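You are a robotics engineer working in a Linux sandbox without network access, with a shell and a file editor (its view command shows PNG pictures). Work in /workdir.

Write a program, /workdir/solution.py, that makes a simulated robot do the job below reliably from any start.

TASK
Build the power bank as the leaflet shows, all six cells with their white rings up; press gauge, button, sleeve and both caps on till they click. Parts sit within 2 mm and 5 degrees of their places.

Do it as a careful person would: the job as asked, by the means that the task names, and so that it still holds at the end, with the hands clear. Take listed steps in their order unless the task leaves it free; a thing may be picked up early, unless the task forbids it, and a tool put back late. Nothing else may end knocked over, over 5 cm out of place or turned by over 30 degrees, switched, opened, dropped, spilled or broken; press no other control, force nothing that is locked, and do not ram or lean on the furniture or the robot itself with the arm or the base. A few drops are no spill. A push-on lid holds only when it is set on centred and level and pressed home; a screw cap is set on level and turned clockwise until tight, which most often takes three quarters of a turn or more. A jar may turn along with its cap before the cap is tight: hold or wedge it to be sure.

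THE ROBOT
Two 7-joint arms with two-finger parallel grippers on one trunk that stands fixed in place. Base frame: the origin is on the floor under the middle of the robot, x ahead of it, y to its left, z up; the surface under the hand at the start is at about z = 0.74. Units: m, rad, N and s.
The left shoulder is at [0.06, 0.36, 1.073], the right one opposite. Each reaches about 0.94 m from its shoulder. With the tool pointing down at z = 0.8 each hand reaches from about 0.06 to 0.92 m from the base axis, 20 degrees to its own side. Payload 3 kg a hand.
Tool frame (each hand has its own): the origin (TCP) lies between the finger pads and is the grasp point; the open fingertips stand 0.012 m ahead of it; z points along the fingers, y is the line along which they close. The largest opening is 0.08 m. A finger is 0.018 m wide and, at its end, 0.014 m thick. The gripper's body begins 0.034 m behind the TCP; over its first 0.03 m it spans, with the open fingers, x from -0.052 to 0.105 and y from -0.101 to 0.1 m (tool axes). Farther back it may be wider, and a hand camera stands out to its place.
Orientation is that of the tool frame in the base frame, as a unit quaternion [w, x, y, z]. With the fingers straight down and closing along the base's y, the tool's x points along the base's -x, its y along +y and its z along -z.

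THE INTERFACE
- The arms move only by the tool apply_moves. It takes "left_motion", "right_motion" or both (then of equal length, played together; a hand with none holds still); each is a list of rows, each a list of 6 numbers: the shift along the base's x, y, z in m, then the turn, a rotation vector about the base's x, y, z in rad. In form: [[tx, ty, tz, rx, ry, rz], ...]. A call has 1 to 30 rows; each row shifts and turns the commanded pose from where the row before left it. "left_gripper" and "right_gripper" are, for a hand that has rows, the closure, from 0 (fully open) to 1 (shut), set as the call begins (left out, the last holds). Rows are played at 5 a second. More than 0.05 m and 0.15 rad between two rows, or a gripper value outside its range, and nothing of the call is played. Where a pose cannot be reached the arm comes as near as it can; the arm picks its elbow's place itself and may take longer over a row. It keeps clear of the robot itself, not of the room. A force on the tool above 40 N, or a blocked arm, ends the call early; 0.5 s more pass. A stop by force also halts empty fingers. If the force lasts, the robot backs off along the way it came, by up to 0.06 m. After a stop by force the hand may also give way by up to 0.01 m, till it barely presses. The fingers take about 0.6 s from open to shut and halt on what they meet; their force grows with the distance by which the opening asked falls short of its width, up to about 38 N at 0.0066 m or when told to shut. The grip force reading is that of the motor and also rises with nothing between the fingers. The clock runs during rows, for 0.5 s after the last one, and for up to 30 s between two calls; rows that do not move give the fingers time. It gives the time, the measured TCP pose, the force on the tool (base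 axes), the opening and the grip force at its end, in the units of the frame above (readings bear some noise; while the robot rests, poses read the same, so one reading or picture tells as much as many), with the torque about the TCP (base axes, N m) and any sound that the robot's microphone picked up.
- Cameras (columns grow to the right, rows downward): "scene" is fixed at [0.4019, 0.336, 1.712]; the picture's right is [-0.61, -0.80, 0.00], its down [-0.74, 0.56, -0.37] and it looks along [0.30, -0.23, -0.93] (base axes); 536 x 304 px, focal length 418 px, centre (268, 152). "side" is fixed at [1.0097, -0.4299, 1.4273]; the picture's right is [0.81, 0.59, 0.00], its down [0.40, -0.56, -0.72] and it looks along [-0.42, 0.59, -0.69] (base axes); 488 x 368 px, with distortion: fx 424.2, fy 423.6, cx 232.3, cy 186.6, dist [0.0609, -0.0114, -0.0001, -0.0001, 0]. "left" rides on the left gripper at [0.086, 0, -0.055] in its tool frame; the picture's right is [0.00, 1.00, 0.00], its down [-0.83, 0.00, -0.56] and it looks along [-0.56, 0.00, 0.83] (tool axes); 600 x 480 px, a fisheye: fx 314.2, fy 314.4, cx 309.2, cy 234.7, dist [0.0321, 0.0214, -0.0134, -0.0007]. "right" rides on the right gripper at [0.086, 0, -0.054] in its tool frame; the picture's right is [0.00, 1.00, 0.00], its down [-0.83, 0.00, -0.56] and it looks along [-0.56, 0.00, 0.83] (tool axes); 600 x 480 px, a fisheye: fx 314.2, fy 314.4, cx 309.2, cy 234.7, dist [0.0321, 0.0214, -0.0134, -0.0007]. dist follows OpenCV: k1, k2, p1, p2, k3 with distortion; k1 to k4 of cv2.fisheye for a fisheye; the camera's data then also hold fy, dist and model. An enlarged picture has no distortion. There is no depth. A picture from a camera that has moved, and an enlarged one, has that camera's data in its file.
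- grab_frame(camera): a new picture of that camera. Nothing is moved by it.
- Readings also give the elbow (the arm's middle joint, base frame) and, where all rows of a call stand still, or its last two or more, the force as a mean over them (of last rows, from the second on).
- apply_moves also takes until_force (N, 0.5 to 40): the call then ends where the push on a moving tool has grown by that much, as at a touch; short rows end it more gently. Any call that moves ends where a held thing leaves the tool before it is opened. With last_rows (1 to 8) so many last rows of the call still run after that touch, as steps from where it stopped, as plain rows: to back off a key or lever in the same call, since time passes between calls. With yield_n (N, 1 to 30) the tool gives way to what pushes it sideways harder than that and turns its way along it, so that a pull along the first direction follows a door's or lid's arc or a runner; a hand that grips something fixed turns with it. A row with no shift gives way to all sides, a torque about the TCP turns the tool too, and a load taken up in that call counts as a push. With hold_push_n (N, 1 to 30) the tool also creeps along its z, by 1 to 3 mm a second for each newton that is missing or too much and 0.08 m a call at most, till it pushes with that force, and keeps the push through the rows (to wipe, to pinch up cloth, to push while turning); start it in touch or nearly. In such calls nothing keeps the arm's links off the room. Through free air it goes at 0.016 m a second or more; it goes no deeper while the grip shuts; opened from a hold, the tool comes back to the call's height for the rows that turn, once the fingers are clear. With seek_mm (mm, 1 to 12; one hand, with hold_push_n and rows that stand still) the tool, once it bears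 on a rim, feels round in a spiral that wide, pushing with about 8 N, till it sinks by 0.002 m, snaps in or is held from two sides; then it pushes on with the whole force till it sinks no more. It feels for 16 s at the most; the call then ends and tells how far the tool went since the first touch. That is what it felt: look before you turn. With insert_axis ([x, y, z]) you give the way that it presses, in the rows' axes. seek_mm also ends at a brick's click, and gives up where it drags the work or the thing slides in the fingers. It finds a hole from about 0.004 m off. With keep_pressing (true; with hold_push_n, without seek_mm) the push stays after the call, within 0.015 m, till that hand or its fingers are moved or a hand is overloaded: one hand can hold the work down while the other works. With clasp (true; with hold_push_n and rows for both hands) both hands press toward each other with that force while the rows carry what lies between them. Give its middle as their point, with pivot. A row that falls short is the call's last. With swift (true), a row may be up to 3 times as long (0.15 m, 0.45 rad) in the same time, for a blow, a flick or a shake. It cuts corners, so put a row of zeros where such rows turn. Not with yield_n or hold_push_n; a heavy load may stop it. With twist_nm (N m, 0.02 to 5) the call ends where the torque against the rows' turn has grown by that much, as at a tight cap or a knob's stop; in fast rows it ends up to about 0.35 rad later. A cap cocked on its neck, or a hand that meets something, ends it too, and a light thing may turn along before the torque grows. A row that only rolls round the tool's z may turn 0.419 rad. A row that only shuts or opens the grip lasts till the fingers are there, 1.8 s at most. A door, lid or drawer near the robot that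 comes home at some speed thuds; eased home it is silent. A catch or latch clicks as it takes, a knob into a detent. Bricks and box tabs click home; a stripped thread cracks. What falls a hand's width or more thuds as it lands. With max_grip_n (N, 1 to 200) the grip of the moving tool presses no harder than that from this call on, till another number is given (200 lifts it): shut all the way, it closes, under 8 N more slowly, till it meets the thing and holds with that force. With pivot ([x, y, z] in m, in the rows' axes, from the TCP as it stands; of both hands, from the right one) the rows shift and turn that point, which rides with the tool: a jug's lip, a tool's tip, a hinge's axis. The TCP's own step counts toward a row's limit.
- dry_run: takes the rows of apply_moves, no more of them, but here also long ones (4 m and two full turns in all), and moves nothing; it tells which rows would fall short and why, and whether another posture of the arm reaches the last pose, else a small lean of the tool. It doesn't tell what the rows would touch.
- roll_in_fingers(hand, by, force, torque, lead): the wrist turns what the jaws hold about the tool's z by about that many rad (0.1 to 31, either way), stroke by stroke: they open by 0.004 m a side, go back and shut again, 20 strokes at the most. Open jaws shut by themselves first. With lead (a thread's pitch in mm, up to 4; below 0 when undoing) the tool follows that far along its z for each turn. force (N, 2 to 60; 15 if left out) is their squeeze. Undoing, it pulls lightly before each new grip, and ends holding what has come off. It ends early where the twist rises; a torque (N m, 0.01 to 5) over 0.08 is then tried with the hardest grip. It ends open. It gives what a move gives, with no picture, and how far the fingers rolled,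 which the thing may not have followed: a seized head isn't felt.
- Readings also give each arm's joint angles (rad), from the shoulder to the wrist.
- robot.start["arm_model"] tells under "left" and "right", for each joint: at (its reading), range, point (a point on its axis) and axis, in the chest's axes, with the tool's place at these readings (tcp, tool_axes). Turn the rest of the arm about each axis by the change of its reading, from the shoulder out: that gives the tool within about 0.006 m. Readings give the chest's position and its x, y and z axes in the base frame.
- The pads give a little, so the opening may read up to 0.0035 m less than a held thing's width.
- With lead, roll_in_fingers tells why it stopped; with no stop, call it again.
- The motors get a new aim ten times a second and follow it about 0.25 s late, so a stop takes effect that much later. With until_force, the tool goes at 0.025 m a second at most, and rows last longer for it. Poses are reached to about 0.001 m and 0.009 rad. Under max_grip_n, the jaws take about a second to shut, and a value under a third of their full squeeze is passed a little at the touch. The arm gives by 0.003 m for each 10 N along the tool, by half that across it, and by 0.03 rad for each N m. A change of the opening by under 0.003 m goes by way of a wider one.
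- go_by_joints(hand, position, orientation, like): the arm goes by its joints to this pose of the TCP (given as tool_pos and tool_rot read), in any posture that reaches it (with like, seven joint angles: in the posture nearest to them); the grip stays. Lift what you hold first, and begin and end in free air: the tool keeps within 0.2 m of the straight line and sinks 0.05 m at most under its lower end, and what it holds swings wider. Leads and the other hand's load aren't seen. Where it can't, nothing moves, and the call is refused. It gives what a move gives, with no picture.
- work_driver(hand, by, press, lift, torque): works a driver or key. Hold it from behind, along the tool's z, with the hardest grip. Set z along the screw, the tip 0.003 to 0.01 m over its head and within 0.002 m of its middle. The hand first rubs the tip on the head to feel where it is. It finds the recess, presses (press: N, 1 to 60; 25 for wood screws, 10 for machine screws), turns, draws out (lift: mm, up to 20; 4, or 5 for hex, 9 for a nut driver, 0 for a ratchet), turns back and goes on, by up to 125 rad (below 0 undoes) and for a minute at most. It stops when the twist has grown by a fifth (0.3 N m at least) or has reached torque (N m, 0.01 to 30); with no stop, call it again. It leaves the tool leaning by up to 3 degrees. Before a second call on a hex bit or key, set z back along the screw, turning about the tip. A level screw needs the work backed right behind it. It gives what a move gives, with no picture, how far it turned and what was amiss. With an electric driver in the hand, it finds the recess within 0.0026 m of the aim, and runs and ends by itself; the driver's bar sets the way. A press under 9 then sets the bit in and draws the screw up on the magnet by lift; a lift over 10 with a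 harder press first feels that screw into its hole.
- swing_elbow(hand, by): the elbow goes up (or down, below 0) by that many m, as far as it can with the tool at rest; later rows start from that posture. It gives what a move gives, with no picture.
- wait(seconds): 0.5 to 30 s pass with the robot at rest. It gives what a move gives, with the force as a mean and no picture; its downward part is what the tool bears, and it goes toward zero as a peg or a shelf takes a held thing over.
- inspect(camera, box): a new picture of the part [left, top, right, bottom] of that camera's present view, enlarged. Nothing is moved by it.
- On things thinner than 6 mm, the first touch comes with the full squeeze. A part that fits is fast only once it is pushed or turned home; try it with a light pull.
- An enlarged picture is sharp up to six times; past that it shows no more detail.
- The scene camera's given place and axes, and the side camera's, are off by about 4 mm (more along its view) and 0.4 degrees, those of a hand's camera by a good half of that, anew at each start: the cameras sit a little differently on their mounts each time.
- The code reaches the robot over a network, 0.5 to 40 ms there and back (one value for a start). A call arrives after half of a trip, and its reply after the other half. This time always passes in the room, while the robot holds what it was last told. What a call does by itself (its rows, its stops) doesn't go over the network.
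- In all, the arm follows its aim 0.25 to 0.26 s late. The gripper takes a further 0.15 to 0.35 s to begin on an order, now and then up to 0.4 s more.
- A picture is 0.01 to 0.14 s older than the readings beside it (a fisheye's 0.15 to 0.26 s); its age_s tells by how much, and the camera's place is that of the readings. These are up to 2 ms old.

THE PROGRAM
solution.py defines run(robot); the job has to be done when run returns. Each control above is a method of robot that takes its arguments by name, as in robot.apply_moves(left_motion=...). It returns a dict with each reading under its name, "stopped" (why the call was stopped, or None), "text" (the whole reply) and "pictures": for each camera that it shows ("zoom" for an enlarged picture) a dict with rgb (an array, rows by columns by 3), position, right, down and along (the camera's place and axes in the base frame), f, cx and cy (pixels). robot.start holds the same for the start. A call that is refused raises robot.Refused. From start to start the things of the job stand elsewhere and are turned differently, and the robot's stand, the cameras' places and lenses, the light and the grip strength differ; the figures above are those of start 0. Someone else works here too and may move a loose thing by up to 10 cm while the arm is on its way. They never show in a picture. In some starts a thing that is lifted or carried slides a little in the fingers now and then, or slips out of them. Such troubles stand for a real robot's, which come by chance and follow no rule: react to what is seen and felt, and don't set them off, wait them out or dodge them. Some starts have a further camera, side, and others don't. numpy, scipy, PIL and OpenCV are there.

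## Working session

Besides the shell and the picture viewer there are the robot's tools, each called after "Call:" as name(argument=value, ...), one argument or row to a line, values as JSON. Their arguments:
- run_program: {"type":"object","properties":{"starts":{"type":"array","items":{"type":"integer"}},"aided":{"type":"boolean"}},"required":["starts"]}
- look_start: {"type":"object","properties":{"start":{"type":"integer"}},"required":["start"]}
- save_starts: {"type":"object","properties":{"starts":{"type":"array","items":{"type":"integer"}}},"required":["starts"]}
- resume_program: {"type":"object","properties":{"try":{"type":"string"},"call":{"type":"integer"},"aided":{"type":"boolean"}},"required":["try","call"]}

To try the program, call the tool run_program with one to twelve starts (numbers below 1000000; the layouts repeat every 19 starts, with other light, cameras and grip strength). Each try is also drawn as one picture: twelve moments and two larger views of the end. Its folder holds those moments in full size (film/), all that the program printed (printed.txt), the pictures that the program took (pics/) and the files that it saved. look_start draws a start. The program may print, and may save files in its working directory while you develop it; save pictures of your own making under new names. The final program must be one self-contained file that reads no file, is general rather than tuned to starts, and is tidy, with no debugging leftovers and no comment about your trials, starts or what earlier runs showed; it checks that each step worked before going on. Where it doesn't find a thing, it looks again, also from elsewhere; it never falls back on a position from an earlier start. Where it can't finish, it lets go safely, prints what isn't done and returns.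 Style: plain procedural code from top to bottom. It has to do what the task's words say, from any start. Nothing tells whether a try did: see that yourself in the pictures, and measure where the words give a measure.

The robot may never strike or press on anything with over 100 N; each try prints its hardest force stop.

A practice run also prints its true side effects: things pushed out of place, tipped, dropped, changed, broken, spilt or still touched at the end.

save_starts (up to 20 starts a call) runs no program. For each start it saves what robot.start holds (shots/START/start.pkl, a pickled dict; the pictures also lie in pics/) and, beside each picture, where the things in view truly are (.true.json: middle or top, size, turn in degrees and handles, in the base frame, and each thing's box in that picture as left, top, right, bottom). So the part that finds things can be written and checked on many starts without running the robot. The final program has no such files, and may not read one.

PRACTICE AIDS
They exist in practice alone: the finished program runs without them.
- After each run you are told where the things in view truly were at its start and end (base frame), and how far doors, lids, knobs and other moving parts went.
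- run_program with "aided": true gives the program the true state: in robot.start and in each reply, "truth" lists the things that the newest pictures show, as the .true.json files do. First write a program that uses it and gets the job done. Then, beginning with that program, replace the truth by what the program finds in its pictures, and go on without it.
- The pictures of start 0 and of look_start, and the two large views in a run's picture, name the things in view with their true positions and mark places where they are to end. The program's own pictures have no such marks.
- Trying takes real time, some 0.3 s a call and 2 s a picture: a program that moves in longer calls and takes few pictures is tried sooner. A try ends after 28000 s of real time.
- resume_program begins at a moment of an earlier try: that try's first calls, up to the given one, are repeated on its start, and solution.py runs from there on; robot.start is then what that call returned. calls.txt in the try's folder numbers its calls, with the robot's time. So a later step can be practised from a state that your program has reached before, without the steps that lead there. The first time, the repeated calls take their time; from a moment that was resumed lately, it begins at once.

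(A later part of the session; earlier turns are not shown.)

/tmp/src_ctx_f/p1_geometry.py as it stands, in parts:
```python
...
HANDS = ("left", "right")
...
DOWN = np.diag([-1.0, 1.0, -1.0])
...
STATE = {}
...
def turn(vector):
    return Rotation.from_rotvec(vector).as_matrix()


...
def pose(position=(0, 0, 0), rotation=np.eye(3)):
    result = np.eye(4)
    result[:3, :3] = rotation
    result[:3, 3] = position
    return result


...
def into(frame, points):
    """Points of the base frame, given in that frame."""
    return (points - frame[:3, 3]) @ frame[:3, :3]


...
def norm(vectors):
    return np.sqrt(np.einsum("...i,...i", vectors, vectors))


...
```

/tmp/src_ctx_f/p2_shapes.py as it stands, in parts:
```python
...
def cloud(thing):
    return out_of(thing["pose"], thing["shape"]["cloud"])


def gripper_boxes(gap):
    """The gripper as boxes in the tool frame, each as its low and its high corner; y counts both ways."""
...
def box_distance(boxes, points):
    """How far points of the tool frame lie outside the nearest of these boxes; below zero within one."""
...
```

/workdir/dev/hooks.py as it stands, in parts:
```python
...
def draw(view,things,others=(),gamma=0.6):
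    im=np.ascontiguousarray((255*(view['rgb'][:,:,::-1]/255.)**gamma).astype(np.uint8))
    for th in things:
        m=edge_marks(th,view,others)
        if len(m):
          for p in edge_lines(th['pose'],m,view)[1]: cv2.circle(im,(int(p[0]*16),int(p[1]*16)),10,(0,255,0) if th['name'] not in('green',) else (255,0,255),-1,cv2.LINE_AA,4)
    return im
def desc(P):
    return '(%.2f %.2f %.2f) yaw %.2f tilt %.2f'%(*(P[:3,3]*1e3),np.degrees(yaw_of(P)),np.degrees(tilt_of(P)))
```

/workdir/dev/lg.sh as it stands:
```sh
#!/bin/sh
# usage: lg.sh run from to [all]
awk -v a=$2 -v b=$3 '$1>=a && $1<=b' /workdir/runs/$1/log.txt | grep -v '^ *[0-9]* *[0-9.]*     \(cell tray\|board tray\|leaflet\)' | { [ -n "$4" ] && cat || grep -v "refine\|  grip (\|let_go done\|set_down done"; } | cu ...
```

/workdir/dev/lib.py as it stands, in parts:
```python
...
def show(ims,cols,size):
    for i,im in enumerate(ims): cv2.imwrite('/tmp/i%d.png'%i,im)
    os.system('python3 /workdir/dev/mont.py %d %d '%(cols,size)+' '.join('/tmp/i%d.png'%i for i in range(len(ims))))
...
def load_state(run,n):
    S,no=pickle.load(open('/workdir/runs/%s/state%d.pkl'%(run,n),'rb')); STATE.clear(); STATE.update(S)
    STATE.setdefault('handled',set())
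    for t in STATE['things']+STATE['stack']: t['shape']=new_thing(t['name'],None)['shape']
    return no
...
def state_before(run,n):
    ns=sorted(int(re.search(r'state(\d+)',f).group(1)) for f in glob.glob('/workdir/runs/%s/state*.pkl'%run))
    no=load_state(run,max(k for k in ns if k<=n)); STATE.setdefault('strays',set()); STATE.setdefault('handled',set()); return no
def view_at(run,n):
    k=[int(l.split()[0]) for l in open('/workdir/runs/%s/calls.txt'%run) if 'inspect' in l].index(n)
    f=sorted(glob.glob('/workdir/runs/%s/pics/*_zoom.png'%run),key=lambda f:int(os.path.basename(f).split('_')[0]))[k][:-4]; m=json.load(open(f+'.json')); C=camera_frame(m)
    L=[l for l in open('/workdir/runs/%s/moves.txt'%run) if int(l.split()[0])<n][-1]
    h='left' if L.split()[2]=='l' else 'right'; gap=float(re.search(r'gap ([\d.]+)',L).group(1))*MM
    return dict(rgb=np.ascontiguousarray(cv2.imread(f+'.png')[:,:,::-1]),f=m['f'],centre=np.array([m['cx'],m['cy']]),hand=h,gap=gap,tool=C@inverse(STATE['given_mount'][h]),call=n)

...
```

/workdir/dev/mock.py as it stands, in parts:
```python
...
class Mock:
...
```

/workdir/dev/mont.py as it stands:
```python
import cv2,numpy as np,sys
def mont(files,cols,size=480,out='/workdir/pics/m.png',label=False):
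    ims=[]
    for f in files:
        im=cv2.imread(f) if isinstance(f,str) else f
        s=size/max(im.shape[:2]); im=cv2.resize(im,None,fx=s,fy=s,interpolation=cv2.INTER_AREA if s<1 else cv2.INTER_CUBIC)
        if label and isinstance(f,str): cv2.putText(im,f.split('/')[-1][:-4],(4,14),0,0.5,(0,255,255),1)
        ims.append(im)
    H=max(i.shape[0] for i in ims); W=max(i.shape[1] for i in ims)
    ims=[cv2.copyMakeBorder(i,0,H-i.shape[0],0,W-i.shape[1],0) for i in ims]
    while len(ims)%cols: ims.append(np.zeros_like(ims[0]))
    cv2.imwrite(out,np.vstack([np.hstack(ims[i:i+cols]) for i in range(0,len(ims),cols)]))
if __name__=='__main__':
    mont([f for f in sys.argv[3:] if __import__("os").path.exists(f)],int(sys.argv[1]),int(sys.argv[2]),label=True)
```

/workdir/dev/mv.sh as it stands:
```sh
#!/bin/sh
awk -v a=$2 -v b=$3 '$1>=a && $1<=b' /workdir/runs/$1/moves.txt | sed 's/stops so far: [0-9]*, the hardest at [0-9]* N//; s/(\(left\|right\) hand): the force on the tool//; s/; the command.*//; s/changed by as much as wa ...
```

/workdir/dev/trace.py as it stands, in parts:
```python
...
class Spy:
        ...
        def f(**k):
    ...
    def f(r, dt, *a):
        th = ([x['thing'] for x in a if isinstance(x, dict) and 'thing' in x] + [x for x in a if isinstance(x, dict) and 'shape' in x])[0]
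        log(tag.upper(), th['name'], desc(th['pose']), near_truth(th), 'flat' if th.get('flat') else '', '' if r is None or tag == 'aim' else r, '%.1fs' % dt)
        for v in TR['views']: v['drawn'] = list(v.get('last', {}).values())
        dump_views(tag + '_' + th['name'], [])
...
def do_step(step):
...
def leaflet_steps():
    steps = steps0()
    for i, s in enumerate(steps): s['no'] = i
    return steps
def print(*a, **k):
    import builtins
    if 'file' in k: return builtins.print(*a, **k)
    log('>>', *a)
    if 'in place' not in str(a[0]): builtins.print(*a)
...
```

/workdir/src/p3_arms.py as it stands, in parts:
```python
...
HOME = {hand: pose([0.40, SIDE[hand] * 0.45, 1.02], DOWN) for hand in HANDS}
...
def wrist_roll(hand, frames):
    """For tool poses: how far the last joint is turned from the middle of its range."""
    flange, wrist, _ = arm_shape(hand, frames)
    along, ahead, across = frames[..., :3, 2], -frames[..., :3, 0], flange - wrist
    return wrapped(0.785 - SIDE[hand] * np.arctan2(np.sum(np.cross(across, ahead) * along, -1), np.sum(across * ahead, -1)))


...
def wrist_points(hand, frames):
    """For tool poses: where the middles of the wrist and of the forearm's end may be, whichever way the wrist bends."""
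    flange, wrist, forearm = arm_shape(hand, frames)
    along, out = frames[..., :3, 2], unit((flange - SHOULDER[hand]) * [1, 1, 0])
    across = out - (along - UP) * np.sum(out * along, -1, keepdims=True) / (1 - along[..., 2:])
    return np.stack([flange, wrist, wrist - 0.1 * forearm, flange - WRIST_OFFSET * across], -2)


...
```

```bash
cd /workdir && grep -E "PLAN|TROUBLE|heard|hand_over|>>|INJ|EXAMINE|CHECK_ST" runs/038_start142/log.txt | awk '$1>590 && $1<960' | cut -c1-150
```

```text
 595  772.4 EXAMINE gauge (884.18 -115.42 740.49) yaw 49.01 tilt 0.26 err [0.2 0.6 0.5] yaw 0.0 T0 flat  0.1s
 595  772.4 PLAN gauge : gauge right stage cost 5.0 from (884.18 -115.42 740.49) yaw 49.01 tilt 0.26 to (594.75 -122.25 745.01) yaw 15.00 tilt 0.00 w 
 614  797.5 PLAN gauge : gauge left seat cost 1.0 from (594.11 -122.60 745.01) yaw 15.00 tilt 0.00 to (690.11 154.06 816.28) yaw 43.85 tilt 0.16 w 26 
 620  806.3 CHECK_STACK blue (690.14 153.64 814.69) yaw 43.86 tilt 0.17 err [ 0.1 -0.3 -2. ] yaw -0.1 T1   0.2s
 622  809.6 EXAMINE gauge (596.01 -120.73 745.31) yaw 15.35 tilt 1.59 err [-0.1  0.2  0.3] yaw 0.4 T0 flat  0.1s
 622  809.6 PLAN gauge : gauge left stage cost 0.5 from (596.01 -120.73 745.31) yaw 15.35 tilt 1.59 to (594.75 -122.25 745.01) yaw -15.00 tilt 0.00 w 
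 626  814.3   TROUBLE in take the gauge has moved
 626  814.3 >> Trouble with the gauge: the gauge has moved.
 671  865.1 PLAN gauge : gauge left stage cost 3.5 from (662.24 -70.69 747.01) yaw 15.87 tilt 8.09 to (600.75 6.75 745.00) yaw 0.00 tilt 0.00 w 26 m 0
 675  882.3 EXAMINE gauge (663.21 -68.79 745.51) yaw 15.34 tilt 0.64 err [1.2 0.2 0.5] yaw 0.3 T0 flat  0.1s
 675  882.3 PLAN gauge : gauge right stage cost 3.3 from (663.21 -68.79 745.51) yaw 15.34 tilt 0.64 to (600.75 6.75 745.00) yaw 0.00 tilt 0.00 w 26 m 
 681  896.7 EXAMINE gauge (661.54 -69.42 745.02) yaw 14.81 tilt 0.49 err [-0.4 -0.4  0. ] yaw -0.2 T0 flat  0.1s
 681  896.7 PLAN gauge : gauge right stage cost 3.1 from (661.54 -69.42 745.02) yaw 14.81 tilt 0.49 to (600.75 6.75 745.00) yaw 0.00 tilt 0.00 w 26 m 
 700  922.2 PLAN gauge : gauge left seat cost 0.1 from (601.52 7.08 745.00) yaw -0.00 tilt 0.00 to (690.96 154.37 816.29) yaw 43.58 tilt 0.17 w 26 m 0
 707  934.7 CHECK_STACK blue (690.13 153.96 814.70) yaw 43.96 tilt 0.17 err [ 0.1 -0.  -1.9] yaw -0.0 T1   0.2s
 710  938.5 EXAMINE gauge (601.87 7.32 745.06) yaw 0.20 tilt 0.65 err [-0.2  0.3  0.1] yaw 0.2 T0 flat  0.1s
 710  938.5 PLAN gauge : gauge left seat cost -0.1 from (601.87 7.32 745.06) yaw 0.20 tilt 0.65 to (690.13 153.97 816.30) yaw 43.96 tilt 0.17 w 26 m 0
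 730  962.1   ## heard: snap
 736  968.5 >> The gauge is in place.
 736  968.5 PLAN button : button left seat cost 0.8 from (699.55 0.96 744.80) yaw -17.04 tilt 0.00 to (709.30 137.34 819.64) yaw -46.11 tilt 0.11 w 10
 740  970.6 CHECK_STACK blue (693.74 153.67 814.80) yaw 43.81 tilt 0.12 err [ 0.7 -0.3 -1.8] yaw -0.2 T0   0.2s
 742  973.1 EXAMINE button (698.62 1.44 744.80) yaw -14.38 tilt 0.00 err [-0.4  0.4  0.1] yaw 30.6 T0 flat  0.1s
 742  973.1 PLAN button : button left seat cost 0.8 from (698.62 1.44 744.80) yaw -14.38 tilt 0.00 to (709.65 137.09 819.65) yaw -46.19 tilt 0.12 w 10
 756  990.1 INJECT
 757  992.2 ## heard: thud
 758  994.8 >> Trouble with the button: the button is not between the fingers.
 808 1051.1 PLAN button : button left stage cost 3.2 from (687.97 103.49 739.80) yaw -13.84 tilt 0.00 to (680.25 6.75 744.80) yaw -90.00 tilt 0.00 w 1
 814 1066.7 EXAMINE button (687.89 104.13 739.80) yaw -11.09 tilt 0.00 err [-0.1  1.1  0.1] yaw 50.9 T0 flat  0.1s
 814 1066.7 PLAN button : button left stage cost 3.2 from (687.89 104.13 739.80) yaw -11.09 tilt 0.00 to (680.25 6.75 744.80) yaw -90.00 tilt 0.00 w 1
 819 1070.3   TROUBLE in take the button has moved
 819 1070.3 >> Trouble with the button: the button has moved.
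 864 1123.9 PLAN button : button right stage cost 3.6 from (688.05 103.54 739.80) yaw -6.47 tilt 0.00 to (680.25 6.75 744.80) yaw -60.00 tilt 0.00 w 1
 872 1142.9 EXAMINE button (688.30 103.58 739.80) yaw -23.65 tilt 0.00 err [0.3 0.6 0.1] yaw 38.4 T0 flat  1.2s
 872 1142.9 PLAN button : button right stage cost 3.8 from (688.30 103.58 739.80) yaw -23.65 tilt 0.00 to (680.25 6.75 744.80) yaw 0.00 tilt 0.00 w 10
 893 1179.9 PLAN button : button left seat cost 0.0 from (680.07 6.80 745.00) yaw -0.00 tilt 0.00 to (710.04 138.51 819.66) yaw -46.14 tilt 0.13 w 10 
 901 1194.3   TROUBLE in check_stack the power bank is not where it was
 901 1194.3 CHECK_STACK blue (696.66 151.52 814.81) yaw 44.10 tilt 0.12 err [54.7 16.5 66.2] yaw 86.1 T16   0.2s
 901 1194.3 >> Trouble with the button: the power bank is not where it was.
 950 1249.1 PLAN button : button left seat cost -0.1 from (680.38 6.42 744.80) yaw 5.11 tilt 0.00 to (720.73 137.03 819.66) yaw 133.15 tilt 0.12 w 10 
 955 1263.0   TROUBLE in check_stack the power bank is not where it was
 955 1263.0 CHECK_STACK blue (703.84 155.20 814.81) yaw 51.78 tilt 0.12 err [61.8 20.2 66.2] yaw -86.2 T16   0.2s
 955 1263.0 >> Trouble with the button: the power bank is not where it was.
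```

```bash
cd /workdir && W=130 dev/mv.sh 038_start142 864 900; W=250 dev/lg.sh 038_start142 864 880 all | grep -E "PLAN|  (foot|blue) |TAKE"; ls runs/038_start142/v | awk -F_ '$1>800 && $1<905' | tr '\n' ' '; python3 dev/mont.py 4 330 $(ls runs/038_start142/v/* | awk -F'v/' '$2+0>810 && $2+0<905')
```

```text
 864 1123.9 l move<photograph_table<survey 13 (399.30 451.10 1021.30) yaw 0.11 tilt 0.23 F [0.1 0.7 0.1] gap 16.2/0 q0.4 
 867 1137.0 r move<travel<go_over 30 (674.40 15.20 820.60) yaw -96.30 tilt 30.21 F [0.7 0.6 0. ] gap 15.9/0 q0.4 
 868 1138.1 r move<travel<go_over 3 (674.40 15.10 821.00) yaw -96.30 tilt 30.21 F [ 0.2  0.  -0.4] gap 15.9/0 q0.4 
 869 1139.2 r move<travel<go_over 3 (677.20 12.80 820.20) yaw -96.55 tilt 30.05 F [-0.6  0.2  0. ] gap 15.9/0 q0.4 
 871 1142.9 r move<travel<examine 15 (688.40 64.40 806.20) yaw -22.20 tilt 30.20 F [ 0.8 -0.4  0.6] gap 15.9/0 q0.6 
 875 1148.4 r move<travel<take 18 (689.70 102.50 772.00) yaw -98.65 tilt 37.64 F [-0.4  0.1  0.9] gap 15.9/0 q0.5 
 877 1150.1 r move<take 5 (687.90 101.00 767.30) yaw -99.35 tilt 41.13 F [ 0.7 -0.3  0. ] gap 15.9/0 q0.5 
 878 1151.4 r move<take 4 (687.40 101.60 759.80) yaw -99.35 tilt 41.13 F [0.2 0.7 0.5] gap 15.9/0 q0.5 
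 879 1152.3 r settle<take 2 (686.60 100.80 759.00) yaw -99.35 tilt 41.13 F [-1.3 -0.4  0.1] gap 15.9/0 q0.5 
 880 1153.3 r settle<take 2 (686.60 100.80 759.00) yaw -99.35 tilt 41.13 F [0.7 0.6 0.3] gap 15.9/0 q0.5 
 881 1154.2 r settle<take 2 (688.10 101.00 758.40) yaw -99.87 tilt 40.89 F [-1.  -1.2  1. ] gap 15.9/0 q0.5 
 882 1156.3 r close_on<take 5 (688.00 101.10 758.50) yaw -99.87 tilt 40.89 F [-0.8  0.4 -0.5] gap 8.9/23 q0.5 
 883 1157.9 r move<take 5 (687.80 101.40 770.30) yaw -99.87 tilt 40.89 F [0.2 0.9 1.1] gap 8.9/23 q0.5 
 884 1159.6 r move<travel<set_down 6 (687.20 100.60 848.10) yaw -99.87 tilt 40.80 F [ 0.  -0.8  0.1] gap 8.9/24 q0.5 
 885 1166.2 r move<travel<set_down 30 (682.20 44.90 816.20) yaw 71.49 tilt 29.71 F [-0.9 -0.7 -0.1] gap 8.9/23 q0.8 
 886 1170.9 r move<travel<set_down 21 (678.40 8.10 784.50) yaw -180.00 tilt 37.20 F [0.  0.4 0.6] gap 8.9/22 q1.5 
 887 1172.0 r move<travel<set_down 3 (678.20 7.90 781.90) yaw -180.00 tilt 37.20 F [0.1 0.6 0.4] gap 8.9/23 q1.5 
 889 1173.2 r move<set_down 3 (678.80 6.90 782.90) yaw -180.00 tilt 37.20 F [0.1 1.4 0.2] gap 8.9/23 q1.5 
 890 1175.0 r lower<set_down 6 (678.00 6.90 766.40) yaw -180.00 tilt 37.20 F [0.6 0.1 0.8] gap 8.9/23 q1.5 
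 891 1176.6 r lower<set_down 11 (678.80 6.40 763.50) yaw -180.00 tilt 37.20 F [-0.1  0.4  0.1] gap 8.9/23 q1.5 stopped in row 6  F
 892 1178.6 r let_go<set_down 5 (678.70 6.30 763.40) yaw 179.88 tilt 37.56 F [ 0.5 -0.8  0. ] gap 22.1/0 q1.5 
 893 1179.9 r move<let_go<set_down 4 (679.00 7.00 778.40) yaw 179.88 tilt 37.56 F [ 0.4 -0.2  1.3] gap 22.1/0 q1.5 
 894 1181.1 r move<travel<go_home<use 3 (679.80 6.10 787.00) yaw 179.88 tilt 37.56 F [ 0.3  0.5 -0.3] gap 22.1/0 q1.5 
 895 1187.6 r move<travel<go_home<use 30 (417.30 -421.70 1005.60) yaw 11.02 tilt 2.54 F [-0.6 -0.6 -0.1] gap 22.1/0 q0.3 
 896 1189.4 r move<travel<go_home<use 6 (399.00 -451.20 1022.00) yaw 0.00 tilt 0.23 F [ 0.  -1.1 -0.6] gap 22.1/0 q0.4 
 899 1193.2 l move<travel<go_over<check_stack 16 (728.90 123.30 949.50) yaw -46.16 tilt 0.34 F [-0.1  0.4  0.4] gap 16.2/0 q0.4 
 900 1194.3 l move<travel<go_over<check_stack 3 (727.50 120.60 946.80) yaw -46.16 tilt 0.16 F [-0.2 -0.3  0.8] gap 16.2/0 q0.4 
 864 1123.9     foot (694.12 155.10 740.68) yaw -136.04 tilt 0.14 0.56
 864 1123.9     blue (694.11 155.09 814.81) yaw 43.86 tilt 0.13 0.76
 864 1123.9 PLAN button : button right stage cost 3.6 from (688.05 103.54 739.80) yaw -6.47 tilt 0.00 to (680.25 6.75 744.80) yaw -60.00 tilt 0.00 w 10 m 0.003 tool (688.04 103.47 760.93) yaw -96.47 tilt 30.00 0.2s
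 872 1142.9 PLAN button : button right stage cost 3.8 from (688.30 103.58 739.80) yaw -23.65 tilt 0.00 to (680.25 6.75 744.80) yaw 0.00 tilt 0.00 w 10 m 0.003 tool (688.01 101.67 757.18) yaw -98.65 tilt 37.50 0.2s
0814_examine_button.jpg 0819_take_button.jpg 0870_examine_button.jpg 0872_examine_button.jpg 0876_take_button.jpg 0888_check_stack_blue.jpg 0901_check_stack_blue.jpg 
```

View /workdir/pics/m.png

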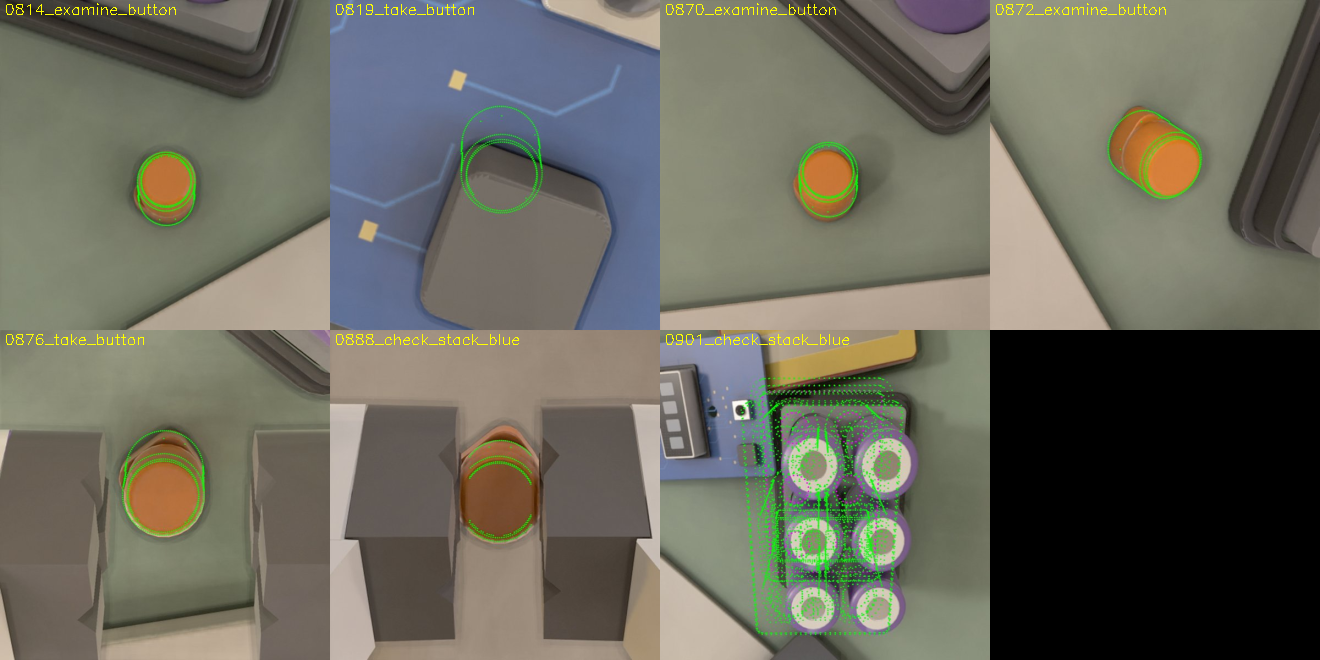

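```bash
cd /workdir && ls runs/038_start142 | grep -v state | head -20; ls runs/038_start142/pics | wc -l;  ls runs/038_start142/pics | awk -F_ '$1>868 && $1<903' | tr '\n' ' '; sed -n 885p runs/038_start142/calls.txt | cut -c1-400; sed -n 24,60p dev/lib.py
```

```text
aims.txt
calls.txt
film
film.png
log.txt
moves.txt
pics
printed.txt
solution.py
v
700
872_zoom.json 872_zoom.png 877_zoom.json 877_zoom.png 883_zoom.json 883_zoom.png 884_zoom.json 884_zoom.png 887_zoom.json 887_zoom.png 888_zoom.json 888_zoom.png 890_zoom.json 890_zoom.png 891_zoom.json 891_zoom.png 894_zoom.json 894_zoom.png 895_zoom.json 895_zoom.png 897_zoom.json 897_zoom.png 898_zoom.json 898_zoom.png 901_zoom.json 901_zoom.png 902_zoom.json 902_zoom.png 885 1166.2 s apply_moves
    return [v for v in d['V'] if not v.get('cal')],d['truth']
def load_state(run,n):
    S,no=pickle.load(open('/workdir/runs/%s/state%d.pkl'%(run,n),'rb')); STATE.clear(); STATE.update(S)
    STATE.setdefault('handled',set())
    for t in STATE['things']+STATE['stack']: t['shape']=new_thing(t['name'],None)['shape']
    return no
import re
def state_before(run,n):
    ns=sorted(int(re.search(r'state(\d+)',f).group(1)) for f in glob.glob('/workdir/runs/%s/state*.pkl'%run))
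    no=load_state(run,max(k for k in ns if k<=n)); STATE.setdefault('strays',set()); STATE.setdefault('handled',set()); return no
def view_at(run,n):
    k=[int(l.split()[0]) for l in open('/workdir/runs/%s/calls.txt'%run) if 'inspect' in l].index(n)
    f=sorted(glob.glob('/workdir/runs/%s/pics/*_zoom.png'%run),key=lambda f:int(os.path.basename(f).split('_')[0]))[k][:-4]; m=json.load(open(f+'.json')); C=camera_frame(m)
    L=[l for l in open('/workdir/runs/%s/moves.txt'%run) if int(l.split()[0])<n][-1]
    h='left' if L.split()[2]=='l' else 'right'; gap=float(re.search(r'gap ([\d.]+)',L).group(1))*MM
    return dict(rgb=np.ascontiguousarray(cv2.imread(f+'.png')[:,:,::-1]),f=m['f'],centre=np.array([m['cx'],m['cy']]),hand=h,gap=gap,tool=C@inverse(STATE['given_mount'][h]),call=n)

def examines(pattern,names):
    for f in sorted(glob.glob('/workdir/runs/%s/log.txt'%pattern)):
        run=f.split('/')[-2]; block=[]
        if not os.path.isdir('/workdir/runs/%s/pics'%run): continue
        for l in open(f):
            m=re.search(r'refine (.+?) \[([\d, ]+)\] (\w*) s=([\d.]+) n=\d+ \((.+?)\) yaw (\S+) tilt (\S+)',l)
            if m: block.append(m); continue
            m=re.search(r'EXAMINE (.+?) \((.+?)\) yaw (\S+) tilt (\S+) (?:err \[(.+?)\] yaw (\S+) T(\d+))?',l)
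            if m and m.group(1) in names and block:
                yield dict(run=run,name=m.group(1),calls=[int(c) for c in block[-1].group(2).split(',')],first=block[0].groups(),tilt=float(m.group(4)),T=m.group(7) and int(m.group(7)),err=m.group(5) and np.array(m.group(5).split(),float),pos=np.array(m.group(2).split(),float),yaw=float(m.group(3)))
            if ' choose ' not in l: block=[]
```

```bash
cd /workdir && cat > dev/n16.py <<'E'
import sys; A=sys.argv[1:]; sys.argv=sys.argv[:1]
exec(open('/workdir/dev/mock.py').read())
STEPS=leaflet_steps(); no=load_state(A[0],int(A[1])); R=Mock(); STATE.update(robot=R,reply=R.start,aim={h:HOME[h].copy() for h in HANDS})
for i,t in enumerate(STATE['stack']): t['step']=STEPS[i]
am=R.apply_moves
def spy(**k):
    h='left' if 'left_motion' in k else 'right'; T=R.T[h]; best=(9,); P=np.vstack([cloud(t)[::5] for t in STATE['stack']]); wb=9
    for i,r in enumerate(np.array(k[h+'_motion'])):
        T=pose(T[:3,3]+r[:3],turn(r[3:])@T[:3,:3]); d=box_distance(gripper_boxes(R.gap[h]),into(T,P)); best=min(best,(d.min(),i,tuple(np.round(into(T,P)[d.argmin()]*1e3).tolist())))
        wb=min(wb,norm(wrist_points(h,T)[:,None]-P).min())
    r=am(**k); f=sys._getframe(1); N=[]
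    while f: N.append(f.f_code.co_name); f=f.f_back
    print(h[0],'<'.join(n for n in N if n not in('send','send2','play','move','<module>','do_step'))[:28],len(k[h+'_motion']),desc(T@pose(rotation=DOWN)),'z',np.round(T[:3,2],2),'roll %.1f'%wrist_roll(h,T),'d=%.0f'%(best[0]*1e3),best[1:],'wrist %.0f'%(wb*1e3)); 
    if R.n>int(A[2]): raise SystemExit
    return r
R.apply_moves=spy
do_step(STEPS[no])
E
python3 dev/n16.py 038_start142 864 26; cat > dev/n17.py <<'E'
exec(open('/workdir/dev/lib.py').read())
run=sys.argv[1]; ims=[]
for n in sys.argv[2:]:
    state_before(run,int(n)); ims.append(draw(view_at(run,int(n)),STATE['stack'],()))
show(ims,4,330)
E
python3 dev/n17.py 038_start142 870 872 876
```

```text
r travel<go_over 30 (676.50 13.18 826.50) yaw -96.47 tilt 30.00 z [ 0.06  0.5  -0.87] roll 2.3 d=72 (28, (81.0, 12.0, 72.0)) wrist 284
r travel<go_over 3 (676.50 13.18 819.13) yaw -96.47 tilt 30.00 z [ 0.06  0.5  -0.87] roll 2.3 d=73 (0, (82.0, 9.0, 83.0)) wrist 279
r travel<take<take 8 (688.04 103.47 772.40) yaw -96.47 tilt 30.00 z [ 0.06  0.5  -0.87] roll 2.4 d=2 (4, (11.0, 10.0, 11.0)) wrist 181
r take<take 5 (688.04 103.47 765.40) yaw -96.47 tilt 30.00 z [ 0.06  0.5  -0.87] roll 2.4 d=4 (2, (12.0, 7.0, 16.0)) wrist 176
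r take<take 3 (688.04 103.47 762.42) yaw -96.47 tilt 30.00 z [ 0.06  0.5  -0.87] roll 2.4 d=3 (0, (12.0, 14.0, 14.0)) wrist 174
r settle<take<take 2 (688.04 103.47 761.52) yaw -96.47 tilt 30.00 z [ 0.06  0.5  -0.87] roll 2.4 d=3 (0, (12.0, 14.0, 13.0)) wrist 173
r settle<take<take 2 (688.04 103.47 761.16) yaw -96.47 tilt 30.00 z [ 0.06  0.5  -0.87] roll 2.4 d=3 (0, (12.0, 14.0, 13.0)) wrist 173
r close_on<take<take 5 (688.04 103.47 761.16) yaw -96.47 tilt 30.00 z [ 0.06  0.5  -0.87] roll 2.4 d=3 (0, (12.0, 14.0, 13.0)) wrist 173
r lower<take<take 8 (688.04 103.47 758.16) yaw -96.47 tilt 30.00 z [ 0.06  0.5  -0.87] roll 2.4 d=1 (5, (8.0, 11.0, 13.0)) wrist 171
r take<take 5 (688.04 103.47 770.16) yaw -96.47 tilt 30.00 z [ 0.06  0.5  -0.87] roll 2.4 d=3 (0, (12.0, 14.0, 14.0)) wrist 173
r travel<set_down 6 (688.04 103.47 848.65) yaw -96.47 tilt 30.00 z [ 0.06  0.5  -0.87] roll 2.5 d=2 (1, (11.0, 10.0, 12.0)) wrist 194
r travel<set_down 30 (682.17 30.98 786.30) yaw 65.88 tilt 17.06 z [ 0.21 -0.21 -0.96] roll 0.5 d=14 (20, (-28.0, 116.0, -20.0)) wrist 179
r travel<set_down 14 (680.21 6.81 783.16) yaw 120.00 tilt 30.00 z [ 0.25 -0.43 -0.87] roll -0.3 d=19 (8, (-67.0, -65.0, -71.0)) wrist 153
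r set_down 3 (680.21 6.81 783.16) yaw 120.00 tilt 30.00 z [ 0.25 -0.43 -0.87] roll -0.3 d=22 (0, (-66.0, -70.0, -77.0)) wrist 155
r lower<set_down 6 (680.21 6.81 767.16) yaw 120.00 tilt 30.00 z [ 0.25 -0.43 -0.87] roll -0.3 d=17 (3, (-50.0, -74.0, -86.0)) wrist 142
r lower<set_down 11 (680.21 6.81 760.16) yaw 120.00 tilt 30.00 z [ 0.25 -0.43 -0.87] roll -0.3 d=13 (8, (-46.0, -74.0, -92.0)) wrist 136
r let_go<set_down 5 (680.21 6.81 760.16) yaw 120.00 tilt 30.00 z [ 0.25 -0.43 -0.87] roll -0.3 d=13 (0, (-46.0, -74.0, -92.0)) wrist 136
r let_go<set_down 4 (680.21 6.81 777.40) yaw 120.00 tilt 30.00 z [ 0.25 -0.43 -0.87] roll -0.3 d=17 (0, (-50.0, -74.0, -84.0)) wrist 143
r travel<go_home<use 3 (680.21 6.81 784.49) yaw 120.00 tilt 30.00 z [ 0.25 -0.43 -0.87] roll -0.3 d=22 (0, (-67.0, -70.0, -76.0)) wrist 157
r travel<go_home<use 30 (400.00 -450.00 1020.00) yaw 0.00 tilt 0.00 z [ 0.  0. -1.] roll 0.5 d=33 (0, (-81.0, -81.0, -72.0)) wrist 171
r travel<go_home<use 4 (400.00 -450.00 1020.00) yaw 0.00 tilt 0.00 z [ 0.  0. -1.] roll 0.5 d=460 (0, (-301.0, 563.0, 279.0)) wrist 763
l travel<go_over<check_stack 16 (728.61 121.26 946.79) yaw -46.14 tilt 0.13 z [ 0. -0. -1.] roll 0.3 d=107 (11, (68.0, 5.0, 119.0)) wrist 328
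l travel<go_over 9 (696.01 -46.74 851.00) yaw -75.00 tilt 0.00 z [ 0.  0. -1.] roll 0.0 d=73 (4, (185.0, 44.0, 26.0)) wrist 280
l travel<take<take 8 (680.25 6.75 777.40) yaw -75.00 tilt 0.00 z [-0. -0. -1.] roll -0.0 d=16 (5, (126.0, 34.0, -36.0)) wrist 202
l take<take 5 (680.25 6.75 770.40) yaw -75.00 tilt 0.00 z [ 0.  0. -1.] roll -0.0 d=16 (0, (126.0, 34.0, -36.0)) wrist 196
l take<take 4 (680.25 6.75 761.50) yaw -75.00 tilt 0.00 z [ 0.  0. -1.] roll -0.0 d=16 (0, (126.0, 34.0, -48.0)) wrist 189
l settle<take<take 2 (680.25 6.75 760.60) yaw -75.00 tilt 0.00 z [ 0.  0. -1.] roll -0.0 d=16 (0, (126.0, 34.0, -53.0)) wrist 189
```

View /workdir/pics/m.png

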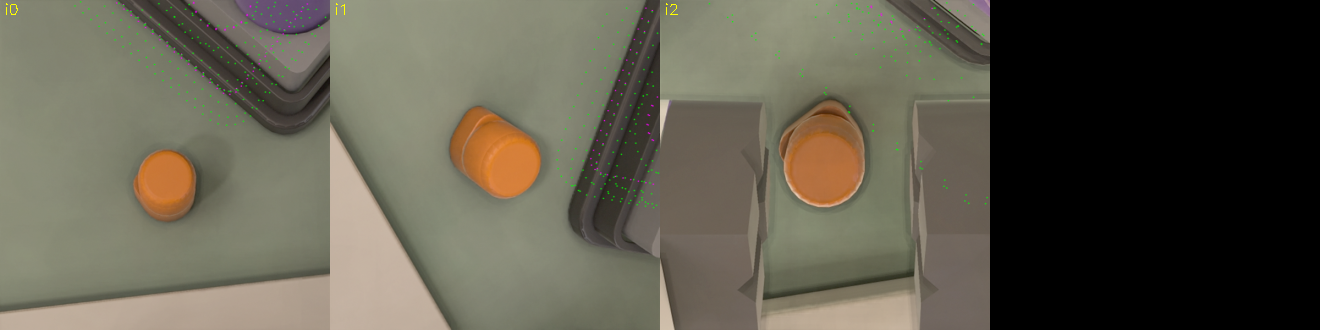

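```bash
cd /workdir; ls src; wc -l src/*; cat build.sh; ls runs | tail -8
```

```text
p1_geometry.py
p2_shapes.py
p3_arms.py
p4_fit.py
p5_find.py
p6_plan.py
p7_act.py
p8_run.py
   101 src/p1_geometry.py
   205 src/p2_shapes.py
   259 src/p3_arms.py
   265 src/p4_fit.py
   425 src/p5_find.py
   436 src/p6_plan.py
   538 src/p7_act.py
   176 src/p8_run.py
  2405 total
#!/bin/sh
cd /workdir; cat src/p*.py "$@" > solution.py; python3 -m py_compile solution.py
037_start134
037_start137
037_start141
037_start145
038_start134
038_start137
038_start142
038_start145
```

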